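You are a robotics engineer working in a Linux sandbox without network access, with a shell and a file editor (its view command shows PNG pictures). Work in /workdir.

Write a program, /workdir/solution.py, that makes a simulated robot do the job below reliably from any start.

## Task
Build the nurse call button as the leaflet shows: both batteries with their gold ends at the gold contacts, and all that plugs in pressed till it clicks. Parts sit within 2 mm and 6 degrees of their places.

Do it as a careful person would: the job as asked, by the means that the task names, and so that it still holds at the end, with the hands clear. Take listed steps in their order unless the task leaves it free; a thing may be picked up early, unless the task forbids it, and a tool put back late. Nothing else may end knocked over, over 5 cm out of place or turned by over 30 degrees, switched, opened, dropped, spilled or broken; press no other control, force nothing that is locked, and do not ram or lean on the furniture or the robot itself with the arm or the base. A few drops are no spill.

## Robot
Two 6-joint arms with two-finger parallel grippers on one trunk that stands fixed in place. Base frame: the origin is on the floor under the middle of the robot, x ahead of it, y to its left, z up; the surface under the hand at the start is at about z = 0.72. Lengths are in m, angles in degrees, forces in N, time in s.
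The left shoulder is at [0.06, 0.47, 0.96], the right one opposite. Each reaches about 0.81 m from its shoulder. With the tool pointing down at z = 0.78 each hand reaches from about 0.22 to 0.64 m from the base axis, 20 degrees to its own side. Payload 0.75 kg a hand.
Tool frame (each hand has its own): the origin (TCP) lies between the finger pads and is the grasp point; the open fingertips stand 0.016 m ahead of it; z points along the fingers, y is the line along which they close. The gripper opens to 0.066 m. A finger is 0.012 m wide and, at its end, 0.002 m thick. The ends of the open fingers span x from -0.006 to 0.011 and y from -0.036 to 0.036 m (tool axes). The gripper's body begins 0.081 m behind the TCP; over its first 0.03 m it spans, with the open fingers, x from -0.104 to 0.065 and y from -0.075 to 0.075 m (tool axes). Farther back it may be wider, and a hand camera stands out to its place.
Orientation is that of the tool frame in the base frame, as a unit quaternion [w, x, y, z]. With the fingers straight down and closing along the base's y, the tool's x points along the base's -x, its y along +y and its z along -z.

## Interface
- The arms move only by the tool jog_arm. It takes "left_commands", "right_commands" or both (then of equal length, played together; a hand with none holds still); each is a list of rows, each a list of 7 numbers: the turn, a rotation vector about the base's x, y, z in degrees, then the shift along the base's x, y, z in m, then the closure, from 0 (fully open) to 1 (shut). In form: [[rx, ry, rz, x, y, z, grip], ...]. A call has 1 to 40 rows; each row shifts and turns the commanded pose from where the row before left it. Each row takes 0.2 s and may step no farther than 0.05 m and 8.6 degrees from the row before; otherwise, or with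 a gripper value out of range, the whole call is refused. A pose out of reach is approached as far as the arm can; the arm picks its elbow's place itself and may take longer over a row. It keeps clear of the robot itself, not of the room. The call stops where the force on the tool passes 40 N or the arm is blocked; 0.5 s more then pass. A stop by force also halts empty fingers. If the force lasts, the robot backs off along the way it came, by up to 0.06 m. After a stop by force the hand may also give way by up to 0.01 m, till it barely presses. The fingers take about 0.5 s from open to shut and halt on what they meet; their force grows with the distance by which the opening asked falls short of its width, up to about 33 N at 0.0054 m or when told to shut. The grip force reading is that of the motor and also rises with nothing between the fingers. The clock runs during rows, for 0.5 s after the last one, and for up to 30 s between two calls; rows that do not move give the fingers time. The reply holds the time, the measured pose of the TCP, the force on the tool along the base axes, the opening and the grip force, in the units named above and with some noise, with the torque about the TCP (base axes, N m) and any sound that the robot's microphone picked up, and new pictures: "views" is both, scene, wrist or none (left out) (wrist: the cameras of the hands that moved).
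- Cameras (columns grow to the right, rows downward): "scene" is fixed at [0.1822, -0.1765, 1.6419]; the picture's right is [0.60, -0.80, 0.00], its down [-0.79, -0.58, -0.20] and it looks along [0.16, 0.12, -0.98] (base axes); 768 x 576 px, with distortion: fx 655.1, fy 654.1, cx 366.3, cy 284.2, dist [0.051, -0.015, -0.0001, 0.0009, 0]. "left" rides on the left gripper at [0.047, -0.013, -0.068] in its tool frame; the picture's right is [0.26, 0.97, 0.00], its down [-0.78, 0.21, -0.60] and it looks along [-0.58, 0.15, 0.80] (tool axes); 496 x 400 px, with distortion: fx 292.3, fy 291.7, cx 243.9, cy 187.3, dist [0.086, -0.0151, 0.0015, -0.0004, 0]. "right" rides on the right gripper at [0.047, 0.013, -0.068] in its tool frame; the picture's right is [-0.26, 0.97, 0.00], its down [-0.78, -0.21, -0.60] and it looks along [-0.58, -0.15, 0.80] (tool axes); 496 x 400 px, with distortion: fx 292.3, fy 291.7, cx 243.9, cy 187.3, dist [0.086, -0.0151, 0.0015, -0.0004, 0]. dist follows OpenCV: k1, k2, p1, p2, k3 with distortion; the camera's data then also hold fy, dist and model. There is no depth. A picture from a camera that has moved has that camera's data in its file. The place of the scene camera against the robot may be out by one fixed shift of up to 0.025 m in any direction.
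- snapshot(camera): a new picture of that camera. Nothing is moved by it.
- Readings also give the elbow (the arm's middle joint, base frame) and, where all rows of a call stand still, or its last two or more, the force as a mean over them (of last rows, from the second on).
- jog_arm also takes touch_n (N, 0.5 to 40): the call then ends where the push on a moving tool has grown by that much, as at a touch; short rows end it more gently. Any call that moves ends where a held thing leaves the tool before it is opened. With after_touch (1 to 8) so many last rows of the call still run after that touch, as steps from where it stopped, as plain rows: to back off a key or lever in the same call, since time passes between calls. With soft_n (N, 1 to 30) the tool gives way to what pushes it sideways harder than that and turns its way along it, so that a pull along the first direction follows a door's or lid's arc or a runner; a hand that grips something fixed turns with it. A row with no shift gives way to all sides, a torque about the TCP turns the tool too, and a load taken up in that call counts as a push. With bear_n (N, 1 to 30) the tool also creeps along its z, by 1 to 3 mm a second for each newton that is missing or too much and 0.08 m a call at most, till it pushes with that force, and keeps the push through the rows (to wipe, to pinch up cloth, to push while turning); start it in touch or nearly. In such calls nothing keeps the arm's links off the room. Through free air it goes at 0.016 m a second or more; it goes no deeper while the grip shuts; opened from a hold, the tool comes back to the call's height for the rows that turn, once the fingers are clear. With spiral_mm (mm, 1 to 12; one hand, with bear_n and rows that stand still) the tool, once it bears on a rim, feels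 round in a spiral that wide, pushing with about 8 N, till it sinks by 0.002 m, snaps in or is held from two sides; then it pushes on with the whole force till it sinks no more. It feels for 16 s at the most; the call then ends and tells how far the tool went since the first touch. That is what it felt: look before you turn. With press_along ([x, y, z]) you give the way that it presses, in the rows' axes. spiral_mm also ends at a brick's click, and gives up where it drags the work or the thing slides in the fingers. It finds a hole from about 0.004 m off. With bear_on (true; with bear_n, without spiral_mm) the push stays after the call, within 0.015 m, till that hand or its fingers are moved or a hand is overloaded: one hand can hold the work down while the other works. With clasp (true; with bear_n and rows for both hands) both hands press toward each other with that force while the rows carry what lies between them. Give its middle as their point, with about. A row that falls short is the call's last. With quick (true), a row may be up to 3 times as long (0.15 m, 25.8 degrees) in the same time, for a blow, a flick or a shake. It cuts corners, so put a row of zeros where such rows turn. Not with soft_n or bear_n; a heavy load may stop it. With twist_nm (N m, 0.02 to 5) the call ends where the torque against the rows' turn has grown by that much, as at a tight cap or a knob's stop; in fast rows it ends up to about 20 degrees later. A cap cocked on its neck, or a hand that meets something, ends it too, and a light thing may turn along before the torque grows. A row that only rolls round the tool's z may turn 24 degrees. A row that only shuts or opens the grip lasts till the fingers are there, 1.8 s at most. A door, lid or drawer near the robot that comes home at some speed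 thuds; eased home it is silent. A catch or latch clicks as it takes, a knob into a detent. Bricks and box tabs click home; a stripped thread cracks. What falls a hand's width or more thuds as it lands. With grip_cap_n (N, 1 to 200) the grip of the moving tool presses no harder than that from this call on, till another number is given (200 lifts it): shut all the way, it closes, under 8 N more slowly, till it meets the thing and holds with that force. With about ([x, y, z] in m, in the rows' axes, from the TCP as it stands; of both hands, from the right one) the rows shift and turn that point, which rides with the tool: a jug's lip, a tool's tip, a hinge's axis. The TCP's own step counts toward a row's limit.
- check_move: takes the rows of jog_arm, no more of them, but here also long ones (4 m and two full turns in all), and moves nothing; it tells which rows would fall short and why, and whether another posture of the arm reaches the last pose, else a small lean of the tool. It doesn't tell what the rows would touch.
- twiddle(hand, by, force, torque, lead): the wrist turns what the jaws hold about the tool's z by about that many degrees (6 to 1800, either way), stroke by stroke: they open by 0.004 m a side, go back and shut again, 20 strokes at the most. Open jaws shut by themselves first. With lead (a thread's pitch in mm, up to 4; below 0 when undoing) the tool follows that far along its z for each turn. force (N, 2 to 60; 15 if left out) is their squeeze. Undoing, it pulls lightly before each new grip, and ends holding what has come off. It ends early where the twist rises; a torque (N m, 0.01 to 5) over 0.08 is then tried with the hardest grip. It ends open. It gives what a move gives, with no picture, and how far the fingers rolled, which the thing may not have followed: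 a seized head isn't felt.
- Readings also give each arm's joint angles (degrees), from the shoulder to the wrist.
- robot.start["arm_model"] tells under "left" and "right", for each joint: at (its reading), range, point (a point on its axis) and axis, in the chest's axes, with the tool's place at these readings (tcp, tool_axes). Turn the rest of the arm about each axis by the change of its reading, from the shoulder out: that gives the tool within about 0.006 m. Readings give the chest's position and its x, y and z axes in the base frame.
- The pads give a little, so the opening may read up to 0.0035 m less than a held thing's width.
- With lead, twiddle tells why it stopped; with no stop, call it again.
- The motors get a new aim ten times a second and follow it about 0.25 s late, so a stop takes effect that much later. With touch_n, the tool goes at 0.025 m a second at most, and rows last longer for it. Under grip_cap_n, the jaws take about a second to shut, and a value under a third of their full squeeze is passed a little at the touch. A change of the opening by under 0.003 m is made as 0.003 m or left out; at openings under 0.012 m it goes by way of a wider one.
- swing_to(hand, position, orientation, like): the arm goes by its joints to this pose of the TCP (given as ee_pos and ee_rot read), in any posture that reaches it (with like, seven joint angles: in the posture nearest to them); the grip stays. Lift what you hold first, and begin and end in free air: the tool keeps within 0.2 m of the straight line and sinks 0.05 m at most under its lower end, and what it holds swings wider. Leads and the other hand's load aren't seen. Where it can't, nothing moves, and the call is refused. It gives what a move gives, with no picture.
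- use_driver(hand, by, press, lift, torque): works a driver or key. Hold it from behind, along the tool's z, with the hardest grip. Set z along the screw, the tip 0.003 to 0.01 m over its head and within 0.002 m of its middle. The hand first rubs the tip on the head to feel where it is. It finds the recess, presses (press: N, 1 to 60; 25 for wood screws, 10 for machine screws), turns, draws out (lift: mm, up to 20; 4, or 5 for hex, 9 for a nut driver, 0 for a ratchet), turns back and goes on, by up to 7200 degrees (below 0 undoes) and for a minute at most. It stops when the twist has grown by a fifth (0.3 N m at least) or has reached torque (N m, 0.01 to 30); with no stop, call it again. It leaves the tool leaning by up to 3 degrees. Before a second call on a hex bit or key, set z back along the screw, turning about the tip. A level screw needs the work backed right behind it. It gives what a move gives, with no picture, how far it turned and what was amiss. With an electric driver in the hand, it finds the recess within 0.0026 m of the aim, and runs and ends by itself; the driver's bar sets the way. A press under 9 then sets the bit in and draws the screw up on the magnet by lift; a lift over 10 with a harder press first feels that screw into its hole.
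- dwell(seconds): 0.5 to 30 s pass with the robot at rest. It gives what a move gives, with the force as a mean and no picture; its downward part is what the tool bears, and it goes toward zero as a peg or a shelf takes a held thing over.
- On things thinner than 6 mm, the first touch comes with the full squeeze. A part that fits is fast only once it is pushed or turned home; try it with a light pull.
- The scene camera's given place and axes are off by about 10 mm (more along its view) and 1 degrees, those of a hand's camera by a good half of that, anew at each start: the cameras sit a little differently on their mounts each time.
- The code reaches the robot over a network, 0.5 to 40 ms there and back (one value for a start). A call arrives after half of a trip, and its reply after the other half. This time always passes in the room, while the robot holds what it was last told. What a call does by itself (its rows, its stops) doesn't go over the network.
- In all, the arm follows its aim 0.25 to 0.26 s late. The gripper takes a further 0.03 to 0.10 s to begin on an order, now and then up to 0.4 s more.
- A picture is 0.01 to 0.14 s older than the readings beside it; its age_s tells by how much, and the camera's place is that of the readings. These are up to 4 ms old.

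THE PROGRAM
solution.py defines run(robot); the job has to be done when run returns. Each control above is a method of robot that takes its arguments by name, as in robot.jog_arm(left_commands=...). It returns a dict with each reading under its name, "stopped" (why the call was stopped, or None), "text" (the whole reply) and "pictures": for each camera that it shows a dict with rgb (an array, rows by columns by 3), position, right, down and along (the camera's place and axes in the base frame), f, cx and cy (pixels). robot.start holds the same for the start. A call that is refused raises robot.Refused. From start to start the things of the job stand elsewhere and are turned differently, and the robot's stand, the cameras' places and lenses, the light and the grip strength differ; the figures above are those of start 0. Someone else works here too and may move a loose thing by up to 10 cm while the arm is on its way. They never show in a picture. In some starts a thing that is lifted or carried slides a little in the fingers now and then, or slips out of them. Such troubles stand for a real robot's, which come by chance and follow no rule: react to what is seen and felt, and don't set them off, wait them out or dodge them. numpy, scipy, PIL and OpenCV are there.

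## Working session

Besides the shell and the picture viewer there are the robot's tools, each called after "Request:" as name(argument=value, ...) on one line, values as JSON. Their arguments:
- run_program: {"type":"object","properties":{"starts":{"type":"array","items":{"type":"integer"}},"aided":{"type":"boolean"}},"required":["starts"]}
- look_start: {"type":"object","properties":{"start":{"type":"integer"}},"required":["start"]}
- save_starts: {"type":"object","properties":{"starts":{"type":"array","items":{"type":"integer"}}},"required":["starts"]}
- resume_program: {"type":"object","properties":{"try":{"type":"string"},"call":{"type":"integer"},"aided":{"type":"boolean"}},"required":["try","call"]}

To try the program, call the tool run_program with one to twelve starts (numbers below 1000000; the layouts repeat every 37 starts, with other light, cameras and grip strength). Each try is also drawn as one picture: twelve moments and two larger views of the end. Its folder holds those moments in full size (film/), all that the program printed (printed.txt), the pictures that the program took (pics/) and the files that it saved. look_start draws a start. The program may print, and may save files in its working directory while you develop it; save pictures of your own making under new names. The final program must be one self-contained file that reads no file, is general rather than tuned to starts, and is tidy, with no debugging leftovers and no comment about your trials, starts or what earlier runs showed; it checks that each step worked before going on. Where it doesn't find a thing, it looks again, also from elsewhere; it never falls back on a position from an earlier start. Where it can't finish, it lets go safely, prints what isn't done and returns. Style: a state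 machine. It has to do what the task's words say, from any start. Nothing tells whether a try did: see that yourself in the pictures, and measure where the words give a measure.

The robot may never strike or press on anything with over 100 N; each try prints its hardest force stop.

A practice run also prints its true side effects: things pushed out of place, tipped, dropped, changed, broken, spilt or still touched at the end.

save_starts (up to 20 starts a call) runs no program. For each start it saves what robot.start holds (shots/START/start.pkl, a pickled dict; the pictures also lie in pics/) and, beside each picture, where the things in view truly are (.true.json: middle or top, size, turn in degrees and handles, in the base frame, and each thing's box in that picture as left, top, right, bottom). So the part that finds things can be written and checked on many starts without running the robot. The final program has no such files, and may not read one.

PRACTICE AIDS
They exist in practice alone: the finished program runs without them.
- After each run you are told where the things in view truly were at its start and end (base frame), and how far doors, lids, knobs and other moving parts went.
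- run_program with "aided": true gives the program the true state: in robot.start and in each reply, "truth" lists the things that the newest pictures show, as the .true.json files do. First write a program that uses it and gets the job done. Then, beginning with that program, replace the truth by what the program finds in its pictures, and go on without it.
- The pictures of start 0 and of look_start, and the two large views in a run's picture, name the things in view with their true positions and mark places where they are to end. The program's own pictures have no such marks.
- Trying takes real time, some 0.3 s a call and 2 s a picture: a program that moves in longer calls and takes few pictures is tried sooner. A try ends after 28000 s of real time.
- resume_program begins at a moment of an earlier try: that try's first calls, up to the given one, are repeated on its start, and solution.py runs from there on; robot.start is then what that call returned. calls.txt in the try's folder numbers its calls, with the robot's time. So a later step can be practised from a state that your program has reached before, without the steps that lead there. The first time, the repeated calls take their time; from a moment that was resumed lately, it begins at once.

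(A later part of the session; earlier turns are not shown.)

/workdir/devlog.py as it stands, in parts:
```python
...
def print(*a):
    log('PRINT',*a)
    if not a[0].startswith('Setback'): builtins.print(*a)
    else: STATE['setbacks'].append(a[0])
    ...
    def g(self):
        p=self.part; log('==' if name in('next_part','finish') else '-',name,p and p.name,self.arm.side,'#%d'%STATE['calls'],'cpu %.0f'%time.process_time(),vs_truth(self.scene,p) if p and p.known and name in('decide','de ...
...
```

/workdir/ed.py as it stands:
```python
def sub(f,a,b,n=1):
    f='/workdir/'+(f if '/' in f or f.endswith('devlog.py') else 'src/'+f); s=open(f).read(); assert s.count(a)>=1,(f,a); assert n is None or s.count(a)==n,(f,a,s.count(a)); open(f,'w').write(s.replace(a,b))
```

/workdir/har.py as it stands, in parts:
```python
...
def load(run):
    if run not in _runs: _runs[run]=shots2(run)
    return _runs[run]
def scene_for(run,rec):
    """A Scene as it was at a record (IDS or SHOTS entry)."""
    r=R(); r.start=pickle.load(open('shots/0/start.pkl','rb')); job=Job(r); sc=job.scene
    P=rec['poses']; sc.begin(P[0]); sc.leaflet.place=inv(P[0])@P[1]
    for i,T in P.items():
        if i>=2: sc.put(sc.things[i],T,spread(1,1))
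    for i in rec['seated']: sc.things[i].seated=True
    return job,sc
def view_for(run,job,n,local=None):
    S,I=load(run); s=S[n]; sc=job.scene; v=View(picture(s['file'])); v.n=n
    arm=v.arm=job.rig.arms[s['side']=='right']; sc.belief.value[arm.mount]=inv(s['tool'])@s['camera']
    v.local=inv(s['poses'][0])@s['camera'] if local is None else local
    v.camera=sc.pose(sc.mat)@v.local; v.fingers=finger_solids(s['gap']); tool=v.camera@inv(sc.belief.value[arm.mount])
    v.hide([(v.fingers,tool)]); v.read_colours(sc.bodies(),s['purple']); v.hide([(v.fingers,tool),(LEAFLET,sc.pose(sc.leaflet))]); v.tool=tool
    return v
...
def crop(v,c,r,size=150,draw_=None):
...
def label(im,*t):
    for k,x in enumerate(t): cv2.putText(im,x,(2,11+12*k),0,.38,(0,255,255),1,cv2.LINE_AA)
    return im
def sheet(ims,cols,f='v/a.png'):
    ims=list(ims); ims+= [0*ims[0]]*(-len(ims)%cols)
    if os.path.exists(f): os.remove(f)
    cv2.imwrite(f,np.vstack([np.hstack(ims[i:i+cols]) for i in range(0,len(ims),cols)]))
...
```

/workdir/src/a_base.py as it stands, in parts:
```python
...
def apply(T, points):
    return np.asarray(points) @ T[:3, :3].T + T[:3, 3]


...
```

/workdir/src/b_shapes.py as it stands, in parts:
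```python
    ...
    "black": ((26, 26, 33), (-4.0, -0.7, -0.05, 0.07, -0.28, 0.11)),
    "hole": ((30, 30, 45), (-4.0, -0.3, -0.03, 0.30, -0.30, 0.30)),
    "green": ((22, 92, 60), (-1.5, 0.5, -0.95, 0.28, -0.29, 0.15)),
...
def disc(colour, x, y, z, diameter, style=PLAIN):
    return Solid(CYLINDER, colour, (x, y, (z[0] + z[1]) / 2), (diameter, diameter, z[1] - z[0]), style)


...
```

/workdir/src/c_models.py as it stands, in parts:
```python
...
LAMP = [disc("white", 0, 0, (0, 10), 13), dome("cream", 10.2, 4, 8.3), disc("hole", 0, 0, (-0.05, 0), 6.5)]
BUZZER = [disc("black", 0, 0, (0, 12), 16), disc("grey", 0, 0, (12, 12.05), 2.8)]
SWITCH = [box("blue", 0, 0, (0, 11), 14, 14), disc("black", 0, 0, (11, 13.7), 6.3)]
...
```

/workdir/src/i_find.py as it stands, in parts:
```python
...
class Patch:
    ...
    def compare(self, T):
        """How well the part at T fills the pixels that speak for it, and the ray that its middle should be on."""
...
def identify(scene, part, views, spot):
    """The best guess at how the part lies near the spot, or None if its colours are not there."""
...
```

```bash
cd /workdir && cat sm.py && python sm.py 014_start0 014_start4 014_start10; cat har.py | head -80
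```

```text
import sys,re
# compact summary of a run
for run in sys.argv[1:]:
    print('=====',run); L=open(f'runs/{run}/log.txt').read().split('\n'); line=''; push=[]
    for l in L:
        m=re.match(r'\s*(\d+) (-|==) (\w+) (circuit board|\w+) (\w+) #(\d+)',l)
        if push and 'push' not in l and '#' not in l[:12]: line+=' ['+' '.join(push)+']'; push=[]
        if m:
            st=m[3]
            if st=='next_part':
                if line: print(line)
                line=''
            elif not line: line=f'{m[1]}s #{m[6]} {m[4]}: {st[:4]}'
            elif st in('pick','press'): line+=f' {st}({m[5][0]})'
            elif st not in('decide','plan','deliver'): line+=' '+st[:4]
        elif 'push' in l and re.match(r'\s*\d+\s+push',l):
            v=re.findall(r'-?\d+\.\d*',l); push.append('%.1f'%float(v[2]))
        elif 'snap' in l[:30]: push.append('*')
        elif 'stopped' in l[:25] or 'out of reach' in l: push.append('STOP:'+l[8:70].strip())
        elif 'PRINT' in l: line+=' <<'+l.split('PRINT')[1].replace('Setback: ','').strip()[:60]+'>>'
        elif 'Error' in l or 'calls ' in l: line+=' '+l
    print(line)
===== 014_start0
0s #0 None: get_ find surv
44s #19 circuit board: exam pick(l) set_ [0.7 0.9] exam pick(r) inse [0.2 0.2 -0.5] chec
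216s #90 buzzer: exam pick(r) inse [1.0 -0.2 -0.9 -2.8 * -5.9 -5.8] chec
267s #130 lamp: exam pick(r) inse [1.7 0.6 -1.0 -3.4 * -5.5 -5.3] chec
314s #169 radio: exam pick(l) set_ [1.2 2.9] exam pick(r) inse [2.2 2.0 0.1 -1.6 * -3.5 -3.3] chec
438s #235 switch: exam pick(r) inse [1.4 0.7 -0.6 * -4.0 -3.8] chec
488s #273 battery: exam pick(r) inse [1.0 -0.3 * -4.1 -4.1] chec
534s #305 battery: exam pick(r) inse [0.8 -0.8 * -4.2 -4.1] chec
597s #346 cover: exam pick(r) inse [0.0 -3.4 -3.9 -4.2 * -5.0 -4.8] chec
646s #384 lens: exam pick(r) inse [0.2 0.0 0.0 0.1 -0.6 -0.7 -1.1 -3.8 -4.3] chec press(r) [6.6 6.7 6.5 6.4 6.2 6.1 6.1 STOP:#442 stopped in row 4 (right hand): the force on the tool pass 6.5] chec exam pick(r) <<the fingers do not get round the lens.>> reco
741s #462 lens: exam pick(r) inse [0.4 -2.7 -3.7 -3.9 -4.0 -4.3 -4.4 -5.0 -4.4] chec press(r) [2.3 2.0 1.4 * 0.9 1.4] chec
801s #515 key: exam pick(r) inse [0.1 -1.0 -2.9 -4.0 * -5.5 -5.3] chec
862s #553 None: fini <<The call button is built.>>  868 calls 554 pics 117 real 1043 cpu 115 setbacks 1
===== 014_start4
0s #0 None: get_ find surv
43s #19 circuit board: exam pick(l) inse [5.8 6.2 6.1] <<the circuit board did not go in.>> reco inse [0.2 -0.2 -0.2] chec
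116s #69 buzzer: exam pick(l) inse [2.4 0.7 -1.3 -3.5 * -6.4 -4.3] chec
162s #102 lamp: exam pick(l) inse [2.9 1.6 0.5 * -3.4 -3.3] chec
204s #134 radio: exam pick(l) inse [-0.8 -1.0 -1.0 -1.0 -1.1 -1.3 -4.8 -5.4 -6.7] chec press(l) [5.1 3.9 * 1.7 2.7] chec
303s #198 switch: exam pick(l) inse [1.3 0.8 * -2.7 -3.0] chec
356s #232 battery: exam pick(r) inse [1.1 -0.2 * -4.7 -4.8] chec
409s #265 battery: exam pick(r) inse [0.7 -0.7 * -4.7 -4.5] chec
446s #293 cover: exam pick(l) inse [-1.4 -3.9 -4.1 -3.9 -4.1 -4.0 * -5.1 -5.0] chec
516s #337 lens: exam pick(l) inse [-1.0 -2.9 -3.3 -3.5 -3.6 -3.5 -3.5 -3.7 -3.3] chec press(l) [2.5 1.6 * 0.4 0.8] chec
586s #392 key: exam <<the key is not where it was.>> reco
599s #396 key: exam pick(r) inse [1.2 -2.0 * -3.4 -2.8] chec
645s #431 None: fini <<The call button is built.>>  653 calls 432 pics 95 real 772 cpu 50 setbacks 2
===== 014_start10
0s #0 None: get_ find surv
44s #19 circuit board: exam pick(l) inse [1.0 0.8 0.8] chec
121s #59 buzzer: exam pick(r) inse [1.8 -0.4 -2.6 * -5.8 -5.7] chec
174s #96 lamp: exam pick(l) inse [3.8 3.3 3.0 2.0 * -2.6 -2.1] chec press(l) [1.6 1.2 0.8 0.7 0.7 0.9 0.8 0.7 STOP:#145 stopped in row 3 (right hand): the force on the tool pass 1.4] chec
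263s #149 radio: exam pick(r) inse [-0.1 -1.4 -2.6 -4.2 -4.4 -4.6 -4.7 -5.0 -4.8] chec press(r) [3.7 3.4 2.6 * -0.5 -0.4] chec
374s #210 switch: exam pick(r) inse [1.1 0.2 -1.2 * -4.7 -4.7] chec
427s #247 battery: exam pick(r) inse [1.5 0.0 -1.0 * -4.7 -4.9] chec
468s #280 battery: exam pick(r) inse [0.7 -0.6 * -3.8 -4.2] chec
519s #314 cover: exam pick(r) inse [-0.5 -3.3 -3.5 -3.6 -3.7 -3.8 * -4.4 -4.4] chec
582s #350 lens: exam pick(r) inse [0.2 0.0 -4.1 * -6.5 -6.5] chec
625s #385 key: exam pick(r) inse [0.1 -2.4 * -3.4 -3.4] chec
664s #417 None: fini <<The call button is built.>>  670 calls 418 pics 92 real 840 cpu 53 setbacks 0
from dev import *
from cal4 import shots2
class R: pass
_jobs={}
_runs={}
def load(run):
    if run not in _runs: _runs[run]=shots2(run)
    return _runs[run]
def scene_for(run,rec):
    """A Scene as it was at a record (IDS or SHOTS entry)."""
    r=R(); r.start=pickle.load(open('shots/0/start.pkl','rb')); job=Job(r); sc=job.scene
    P=rec['poses']; sc.begin(P[0]); sc.leaflet.place=inv(P[0])@P[1]
    for i,T in P.items():
        if i>=2: sc.put(sc.things[i],T,spread(1,1))
    for i in rec['seated']: sc.things[i].seated=True
    return job,sc
def view_for(run,job,n,local=None):
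    S,I=load(run); s=S[n]; sc=job.scene; v=View(picture(s['file'])); v.n=n
    arm=v.arm=job.rig.arms[s['side']=='right']; sc.belief.value[arm.mount]=inv(s['tool'])@s['camera']
    v.local=inv(s['poses'][0])@s['camera'] if local is None else local
    v.camera=sc.pose(sc.mat)@v.local; v.fingers=finger_solids(s['gap']); tool=v.camera@inv(sc.belief.value[arm.mount])
    v.hide([(v.fingers,tool)]); v.read_colours(sc.bodies(),s['purple']); v.hide([(v.fingers,tool),(LEAFLET,sc.pose(sc.leaflet))]); v.tool=tool
    return v
def true_place(rec,sc,name):
    b=rec['truth']['back'][0]; U=pose((*b['centre'][:2],.729),rot_z(b['yaw']*DEG))
    return [(apply(sc.pose(sc.back)@inv(U),t['centre']),t['tilt'],t['yaw']-b['yaw']) for t in rec['truth'].get(name,[])]
def crop(v,c,r,size=150,draw_=None):
    px=v.project(c); w=max(int(r*v.focal[0]/norm(c-v.camera[:3,3])),8); s=size/(2*w)
    M=np.array([[s,0,size/2-s*px[0]],[0,s,size/2-s*px[1]]]); im=cv2.warpAffine(v.rgb[...,::-1],M,(size,size),flags=cv2.INTER_CUBIC)
    im=(255*(im/np.percentile(v.rgb,99.5)).clip(0,1)**.7).astype(np.uint8).copy()
    if draw_:
        e=Edges(v,[draw_[0]],draw_[1],3)
        if len(e.points):
            o,g=e.search(v,2)
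            for p,ok in zip(e.pixels,(abs(o)<1.2)&(g>.15)): q=M@np.r_[p,1]; cv2.circle(im,(int(q[0]*16),int(q[1]*16)),12,(0,255,0) if ok else (0,0,255),-1,cv2.LINE_AA,4)
    return im
def label(im,*t):
    for k,x in enumerate(t): cv2.putText(im,x,(2,11+12*k),0,.38,(0,255,255),1,cv2.LINE_AA)
    return im
def sheet(ims,cols,f='v/a.png'):
    ims=list(ims); ims+= [0*ims[0]]*(-len(ims)%cols)
    if os.path.exists(f): os.remove(f)
    cv2.imwrite(f,np.vstack([np.hstack(ims[i:i+cols]) for i in range(0,len(ims),cols)]))
RUNS=sorted(r for r in os.listdir('runs') if r>='012')
```

```bash
cd /workdir && grep -E "push|snap|^ *[0-9]+ (==|- insert|- press)|PRINT|force" runs/014_start4/log.txt | cut -c1-170 | head -120
```

```text
  43 == next_part None right #19 cpu 16   
  83 - insert circuit board left #37 cpu 20   [0.5 0.2 0.6] [ 0.  -0.3  0.6]
  96      push 3 [ 1.3 -1.8  5.8] [-0.5 -0.6 -0. ] F [ 5.4 -4.8 12.7] gap 34.8
  97      push 6 [ 0.2 -1.   6.2] [0.2 0.2 0. ] F [-6.9  8.1  7.6] gap 34.8
 100      push None [ 0.5 -1.1  6.1] [ 0.2  0.  -0. ] F [  9.4 -10.2   1.6] gap 34.8
 100 PRINT Setback: the circuit board did not go in.
 101 - insert circuit board left #55 cpu 21   [0.4 0.1 0.3] [ 0.3 -0.8  0.3]
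 106      push 3 [-0.6  0.9  0.2] [ 0.1  0.2 -0.1] F [-4.   3.9  5.1] gap 34.8
 108      push 6 [ 0.4  0.4 -0.2] [-0.  -0.  -0.2] F [-4.5  6.4  9. ] gap 34.8
 110      push None [ 0.6  0.1 -0.2] [-0.  -0.  -0.1] F [ 5.9 -5.9  1. ] gap 34.8
 116 == next_part circuit board left #69 cpu 21   
 141 - insert buzzer left #86 cpu 23   [-1.4  0.4 -0.9] [-0.2  1.7  0.3]
 150      push 4 [0.5 0.  2.4] [ 0.  -0.1  0. ] F [-1.2  0.2  2.2] gap 14.6
 152      push 8 [0.  0.5 0.7] [ 0.2 -0.1 -0. ] F [ 4.1 -3.9  4.9] gap 14.6
 153      push 12 [-0.4  1.  -1.3] [ 0.2  0.  -0.1] F [ 5.5 -4.7  7.7] gap 14.6
 154      push 16 [-0.5  1.1 -3.5] [ 0.2 -0.2 -0.1] F [ 1.4 -2.4 12.1] gap 14.6
 156    #97 None snap []
 156      push 19 [-0.6  1.1 -6.4] [ 0.2 -0.3 -0.3] F [ 5.  -3.8 15. ] gap 14.6
 157      push 22 [ 0.   0.9 -4.3] [ 0.3 -0.1 -0.4] F [-1.6  1.1  0.4] gap 14.6
 162 == next_part buzzer left #102 cpu 23   
 181 - insert lamp left #117 cpu 25   [ 0.   0.  -0.8] [0.3 0.4 0. ]
 193      push 4 [ 0.1 -0.5  2.9] [ 0.  -0.   0.1] F [-1.9  2.3  3.7] gap 11.9
 194      push 8 [-0.2 -0.6  1.6] [-0.  -0.1 -0. ] F [ 2.6 -2.4  5.6] gap 11.9
 196      push 12 [-0.9 -0.   0.5] [ 0.2  0.  -0. ] F [0.5 0.1 9.7] gap 11.9
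 197    #129 None snap []
 197      push 16 [-1.2  0.3 -3.4] [-0.  -0.1 -0. ] F [ 7.4 -5.3 11.6] gap 11.9
 198      push 19 [-1.1  0.2 -3.3] [-0.  -0.1 -0. ] F [ 9.1 -7.5  1.8] gap 11.9
 204 == next_part lamp left #134 cpu 25   
 241 - insert radio left #155 cpu 30   [-2.   0.   1.9] [ 0.  -6.7 -0.3]
 257      push 4 [-0.4  0.9 -0.8] [-0.   0.   0.1] F [-9.3  8.4  2.5] gap 19.2
 259      push 8 [-0.1  0.8 -1. ] [ 0.6 -0.7 -0.9] F [-8.6  7.4  8.2] gap 19.2
 260      push 12 [ 0.6 -0.1 -1. ] [ 0.8 -1.4 -1.2] F [-4.5  4.8 11.5] gap 19.2
 261      push 16 [ 0.7 -0.2 -1. ] [ 1.  -1.2 -1.5] F [-6.1  5.3 15.8] gap 19.2
 263      push 19 [ 0.9 -0.3 -1.1] [ 1.1 -1.2 -1.5] F [-6.3  6.6 20.2] gap 19.2
 264      push 22 [ 1.1 -0.4 -1.3] [ 1.3 -1.5 -1.6] F [-4.9  4.1 23.6] gap 19.2
 265      push 25 [ 1.4  0.7 -4.8] [ 1.8 -1.8 -1.8] F [-1.3 -0.5 22.8] gap 19.2
 267      push 27 [ 1.5  0.9 -5.4] [ 2.2 -2.4 -2.3] F [-8.6  5.6 29. ] gap 19.2
 269      push None [ 1.4  0.9 -6.7] [ 2.5 -3.4 -3.1] F [ 7.3 -6.6  1.4] gap 19.4
 274 - press radio left #182 cpu 31   
 296      push 5 [1.1 0.5 5.1] [ 0.3 -0.2  0.2] F [-0.2  0.1  9.1] gap 8.4
 297      push 10 [ 0.2 -0.4  3.9] [-0.4  0.4 -0.2] F [-4.6 -7.5 10.5] gap 8.4
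 299    #194 None snap []
 299      push 15 [1.  0.  1.7] [ 0.2  0.3 -0.4] F [ 3.8  3.9 12.9] gap 8.4
 300      push 20 [1.  0.1 2.7] [ 0.3  0.6 -0.5] F [-0.8 -2.4  0.9] gap 8.4
 303 == next_part radio right #198 cpu 31   
 333 - insert switch left #214 cpu 33   [0.7 0.2 1. ] [ 0.1  0.6 -0.1]
 348      push 4 [0.6 0.2 1.3] [-0.2 -0.2  0.1] F [-7.4 10.4  6.6] gap 13.2
 349      push 8 [0.1 0.5 0.8] [-0.1 -0.1  0.1] F [-2.8  3.6  8.9] gap 13.2
 350    #227 None snap []
 350      push 12 [-0.9  1.2 -2.7] [-0.  -0.1  0. ] F [ 6.  -4.6  7.9] gap 13.2
 351      push 16 [-0.9  1.1 -3. ] [-0.  -0.1  0. ] F [ 2.6 -1.6  0.3] gap 13.2
 356 == next_part switch left #232 cpu 33   
 389 - insert battery right #248 cpu 35   [ 0.9 -0.5 -1.7] [0.1 0.4 0.4]
 400      push 4 [-0.5  1.6  1.1] [ 0.3 -0.   0.1] F [ -8.7 -10.9   3.4] gap 12.7
 401      push 8 [-0.3  1.6 -0.2] [ 0.2  0.3 -0.2] F [-7.1 -8.4  6.5] gap 12.7
 403    #260 None snap []
 403      push 12 [-0.1  1.3 -4.7] [ 0.3  0.5 -0.3] F [4.8 4.8 6.8] gap 12.7
 404      push 16 [-0.2  1.4 -4.8] [ 0.5  0.7 -0.3] F [8.1 9.5 2.2] gap 12.7
 409 == next_part battery right #265 cpu 36   
 428 - insert battery right #280 cpu 37   [-0.7 -0.6 -1.6] [0.1 0.3 0.5]
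 437      push 4 [ 0.8 -0.3  0.7] [-0.1  0.2  0.1] F [-5.  -6.8  2.3] gap 12.7
 439      push 8 [ 1.5 -0.5 -0.7] [-0.1  0.   0. ] F [-6.6 -8.8  7.7] gap 12.7
 440    #288 None snap []
 440      push 12 [ 1.5  0.1 -4.7] [ 0.3  0.3 -0.2] F [0.7 1.3 9.4] gap 12.7
 441      push 16 [ 1.3 -0.2 -4.5] [ 0.1  0.3 -0.2] F [-6.4 -8.4  0.7] gap 12.7
 446 == next_part battery right #293 cpu 38   
 487 - insert cover left #317 cpu 43   [-1.5  0.1 -0.6] [-0.  -0.3 -0.2]
 501      push 4 [-1.3  1.2 -1.4] [0.1 0.2 0. ] F [-6.8  7.9  4.7] gap 57.5
 503      push 8 [-1.4  0.8 -3.9] [-0.1 -0.1 -0.1] F [ 3.6 -3.7  8.1] gap 57.5
 504      push 12 [-1.5  0.9 -4.1] [-0.2 -0.5  0. ] F [ 9.7 -8.7 13.2] gap 57.5
 505      push 16 [-1.5  0.8 -3.9] [ 0.1 -0.5 -0.1] F [-4.2  2.5 12.1] gap 57.5
 507      push 19 [-1.5  1.1 -4.1] [ 0.3 -0.7 -0.1] F [ 3.1 -4.3 17.5] gap 57.5
 508      push 22 [-1.5  1.2 -4. ] [ 0.7 -0.7 -0. ] F [ 1.9 -2.9 16.4] gap 57.5
 509    #332 None snap []
 509      push 25 [-1.3  1.4 -5.1] [ 0.6 -0.8 -0.3] F [ 13.3 -15.   18.7] gap 57.5
 510      push 27 [-1.3  1.2 -5. ] [ 0.3 -0.9 -0.3] F [ 11.4 -14.   -1. ] gap 57.5
 516 == next_part cover left #337 cpu 44   
 536 - insert lens left #354 cpu 45   [-1.7  0.6 -1.7] [-0.1 -1.6  0.2]
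 556      push 4 [ 1.  -1.2 -1. ] [-0.5 -0.2  0.1] F [-5.   7.   2.2] gap 16.7
 557      push 8 [-0.5 -0.5 -2.9] [-0.2  0.2  0.3] F [-2.1  5.2  6.8] gap 16.7
 558      push 12 [-0.5 -0.6 -3.3] [-0.6  0.5  0.6] F [-0.6  5.8 15.2] gap 16.7
 560      push 16 [-0.5 -0.7 -3.5] [-1.1  1.   1.1] F [ 2.9  0.8 19.4] gap 16.7
 561      push 19 [-0.6 -0.7 -3.6] [-1.3  1.   1.1] F [ 0.3  3.8 22.8] gap 16.7
 562      push 22 [-0.6 -0.8 -3.5] [-1.5  1.1  1.1] F [ 2.9  1.9 24. ] gap 16.7
 563      push 25 [-0.7 -0.8 -3.5] [-1.5  1.1  1.1] F [ 0.5  6.4 26. ] gap 16.7
 565      push 27 [-0.7 -0.7 -3.7] [-1.9  1.4  1.5] F [10.3 -6.1 30.4] gap 16.7
 567      push None [-0.8 -0.9 -3.3] [-2.5  2.   2.1] F [ 4.5 -4.8  3.8] gap 16.7
 573 - press lens left #381 cpu 46   
 580      push 5 [ 1.4 -1.1  2.5] [-0.4 -0.2 -0.2] F [ 10.5 -10.9  -2.6] gap 7.3
 581      push 10 [-0.7  1.9  1.6] [0.6 0.3 0. ] F [ 1.8 -1.4  9.3] gap 7.3
 582    #388 None snap []
 582      push 15 [-0.8  1.7  0.4] [ 0.1 -0.3 -0.2] F [ 6.4 -6.4 14.9] gap 7.3
 583      push 20 [-1.   2.1  0.8] [ 0.1 -0.3 -0.2] F [0.  0.8 2. ] gap 7.3
 586 == next_part lens left #392 cpu 47   
 597 PRINT Setback: the key is not where it was.
 599 == next_part key right #396 cpu 47   
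 624 - insert key right #414 cpu 50   [-0.1  0.  -0.2] [-0.1 -0.5 -0.3]
 636      push 4 [-0.1  0.3  1.2] [-0.   0.   0.1] F [ -5.1 -10.1   2.7] gap 34.6
 638      push 8 [-0.8  0.2 -2. ] [ 0.5  0.5 -0.2] F [-1.8 -3.4  6.7] gap 34.6
 639    #426 None snap []
 639      push 12 [-0.6 -0.  -3.4] [ 0.7  0.8 -0.4] F [-0.5 -0.8  8.6] gap 34.6
 640      push 16 [-0.5 -0.4 -2.8] [ 0.7  1.  -0.3] F [-2.6 -3.6  1.8] gap 34.6
 645 == next_part key right #431 cpu 50   
 645 == finish None right #431 cpu 50   
 653 PRINT The call button is built.
```

```bash
cd /workdir && cat t10.py && python - <<'E'
import pickle,numpy as np
R=pickle.load(open('t10.pkl','rb')); print(len(R),R[0])
E
```

```text
from har import *
from multiprocessing import Pool
def one(run):
    S,I=load(run); out=[]; V={}
    for k,r in enumerate(I):
        if r['pose'] is None: continue
        job,sc=scene_for(run,r); p=sc.things[r['part']]
        if p.name in('cover','circuit board') and k%3: continue
        vs=[]
        for n,local in r['views']:
            if n not in V: V[n]=view_for(run,job,n,local)
            vs.append(V[n])
        g=identify(sc,p,vs,r['spot'])
        if g is None: continue
        rec=dict(r); rec['truth']={**S[-1]['truth'],**r['truth']}; tp=true_place(rec,sc,p.name); c=apply(g.pose,p.centre)
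        if not tp or (p.name=='battery' and len(tp)<2): continue
        t=min(tp,key=lambda t:norm(t[0]-c))
        out.append((run,k,p.name,len(vs),g.merit,norm((t[0]-c)[:2])/MM,norm((t[0]-r['spot'])[:2])/MM,tilt(g.pose)/DEG,t[1],norm(c-vs[0].camera[:3,3])/MM,apply(inv(sc.pose(sc.mat)),c)/MM))
    return out
with Pool(2) as P: O=sum(P.map(one,[r for r in RUNS if r[:3] in sys.argv[1:]],1),[])
pickle.dump(O,open('t10.pkl','wb'))
for name in sorted({o[2] for o in O}):
    for lab,f in (('far',lambda o:o[3]==1 and o[9]>200),('near',lambda o:o[3]==1 and o[9]<=200),('multi',lambda o:o[3]>1)):
        T=[o[4] for o in O if o[2]==name and f(o) and o[5]<10]; F=[o[4] for o in O if o[2]==name and f(o) and o[5]>25]
        print(f'{name[:7]:7} {lab:5} true {len(T):3}',np.percentile(T,(0,5,20,50)).round(2) if T else '',f'false {len(F):3}',np.percentile(F,(50,80,95,100)).round(2) if F else '')
831 ('014_start0', 0, 'circuit board', 1, np.float64(2.2821245796711036), np.float64(0.4777987001009779), np.float64(3.257892661414285), np.float64(1.692923190903359), 0, np.float64(305.27434694660496), array([-184.81169204,   35.48012471,   12.22150144]))
```

```bash
cd /workdir && cat > t11.py <<'E'
from har import *
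O=pickle.load(open('t10.pkl','rb'))
low=[o for o in O if o[5]<10 and o[4]<0.85 and o[9]<=200]
ims=[]
for o in low:
    run,k=o[:2]; S,I=load(run); r=I[k]; job,sc=scene_for(run,r); p=sc.things[r['part']]
    vs=[view_for(run,job,n,l) for n,l in r['views']]; g=identify(sc,p,vs,r['spot'])
    print(run,k,o[2],o[3],'merit %.2f err %.1f spot %.1f tilt %.0f/%s d %.0f'%o[4:10],o[10].round(0), 'fill %.2f'%g.patches[0].compare(g.pose)[0])
    ims.append(label(crop(vs[0],apply(g.pose,p.centre),p.radius*2,200,((p.solids,g.pose),g.patches[0].others)),f'{run} {k}','%.2f'%g.merit))
sheet(ims,6)
E
python t11.py
```

```text
015_start11 19 buzzer 1 merit 0.22 err 2.3 spot 0.3 tilt 11/0 d 182 [ -9. -63.  11.] fill -0.34
015_start11 52 lamp 5 merit 0.81 err 1.2 spot 1.0 tilt 85/90 d 164 [ -80. -195.   -2.] fill 0.72
015_start26 20 buzzer 1 merit 0.61 err 1.8 spot 1.3 tilt 12/0 d 181 [-31. -53.  10.] fill -0.21
015_start6 15 buzzer 1 merit 0.48 err 2.5 spot 0.2 tilt 10/0 d 181 [ -5. -59.  12.] fill -0.02
015_start6 44 buzzer 1 merit 0.67 err 0.5 spot 0.4 tilt 0/0 d 189 [ -5. -61.   6.] fill -0.20
```

View /workdir/v/a.png

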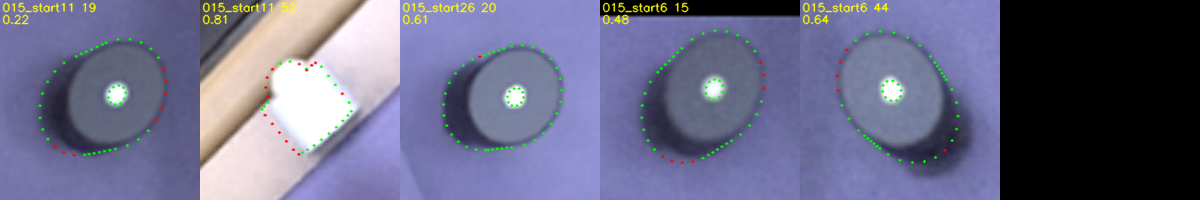

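```bash
cd /workdir && cat ed.py && python - <<'E'
from ed import sub
sub('src/b_shapes.py','''    "hole": (''','''    "glossy": ((26, 26, 33), (-4.0, 0.1, -0.05, 0.07, -0.28, 0.11)),
    "hole": (''')
sub('src/c_models.py','BUZZER = [disc("black"','BUZZER = [disc("glossy"')
E
sed -e "s/if p.name in('cover','circuit board') and k%3: continue/if p.name not in os.environ['P'].split(): continue/" -e "s/t10.pkl/t10b.pkl/" t10.py > t10b.py; head -20 dev.py; time P=buzzer python t10b.py 014 015
```

```text
def sub(f,a,b,n=1):
    f='/workdir/'+(f if '/' in f or f.endswith('devlog.py') else 'src/'+f); s=open(f).read(); assert s.count(a)>=1,(f,a); assert n is None or s.count(a)==n,(f,a,s.count(a)); open(f,'w').write(s.replace(a,b))
import glob,json,pickle,sys,time,os
for f in sorted(glob.glob('/workdir/src/[a-y]_*.py')): exec(compile(open(f).read(),f,'exec'))
from mont import mont
import kin
np.set_printoptions(precision=2,suppress=True,linewidth=170)
def draw(view,targets,others,s=1,box_=None,allpts=False):
    im=view.rgb[...,::-1]; im=(255*(im/max(np.percentile(im,99.7),1)).clip(0,1)**.7).astype(np.uint8)
    x0,y0,x1,y1=box_ or (0,0,view.width,view.height)
    im=cv2.resize(im[y0:y1,x0:x1],None,fx=s,fy=s,interpolation=cv2.INTER_CUBIC)
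    def put(p,c):
        for q in p:
            q=(q-(x0,y0)+.5)*s-.5; cv2.circle(im,(int(q[0]*16),int(q[1]*16)),12 if s>1.5 else 8,c,-1,cv2.LINE_AA,4)
    if allpts:
        for solids,T in targets:
            for so in solids:
                p,_=outline(so,apply(inv(T),view.camera[:3,3]),allpts*MM); put(view.project(apply(T@so.frame,p*so.half)),(0,255,255))
        return im
    e=Edges(view,targets,others,3)
    if len(e.points):
        p=e.pixels; o,g=e.search(view,2); ok=(abs(o)<1.2)&(g>.15)
buzzer  far   true  27 [0.1  1.09 1.46 1.68] false 108 [-0.18  0.09  0.29  0.77]
buzzer  near  true  12 [1.04 1.05 1.35 1.53] false  45 [-0.05  0.2   0.28  0.36]
buzzer  multi true   0  false   0 
real	2m3.449s
user	3m55.206s
sys	0m1.495s
```

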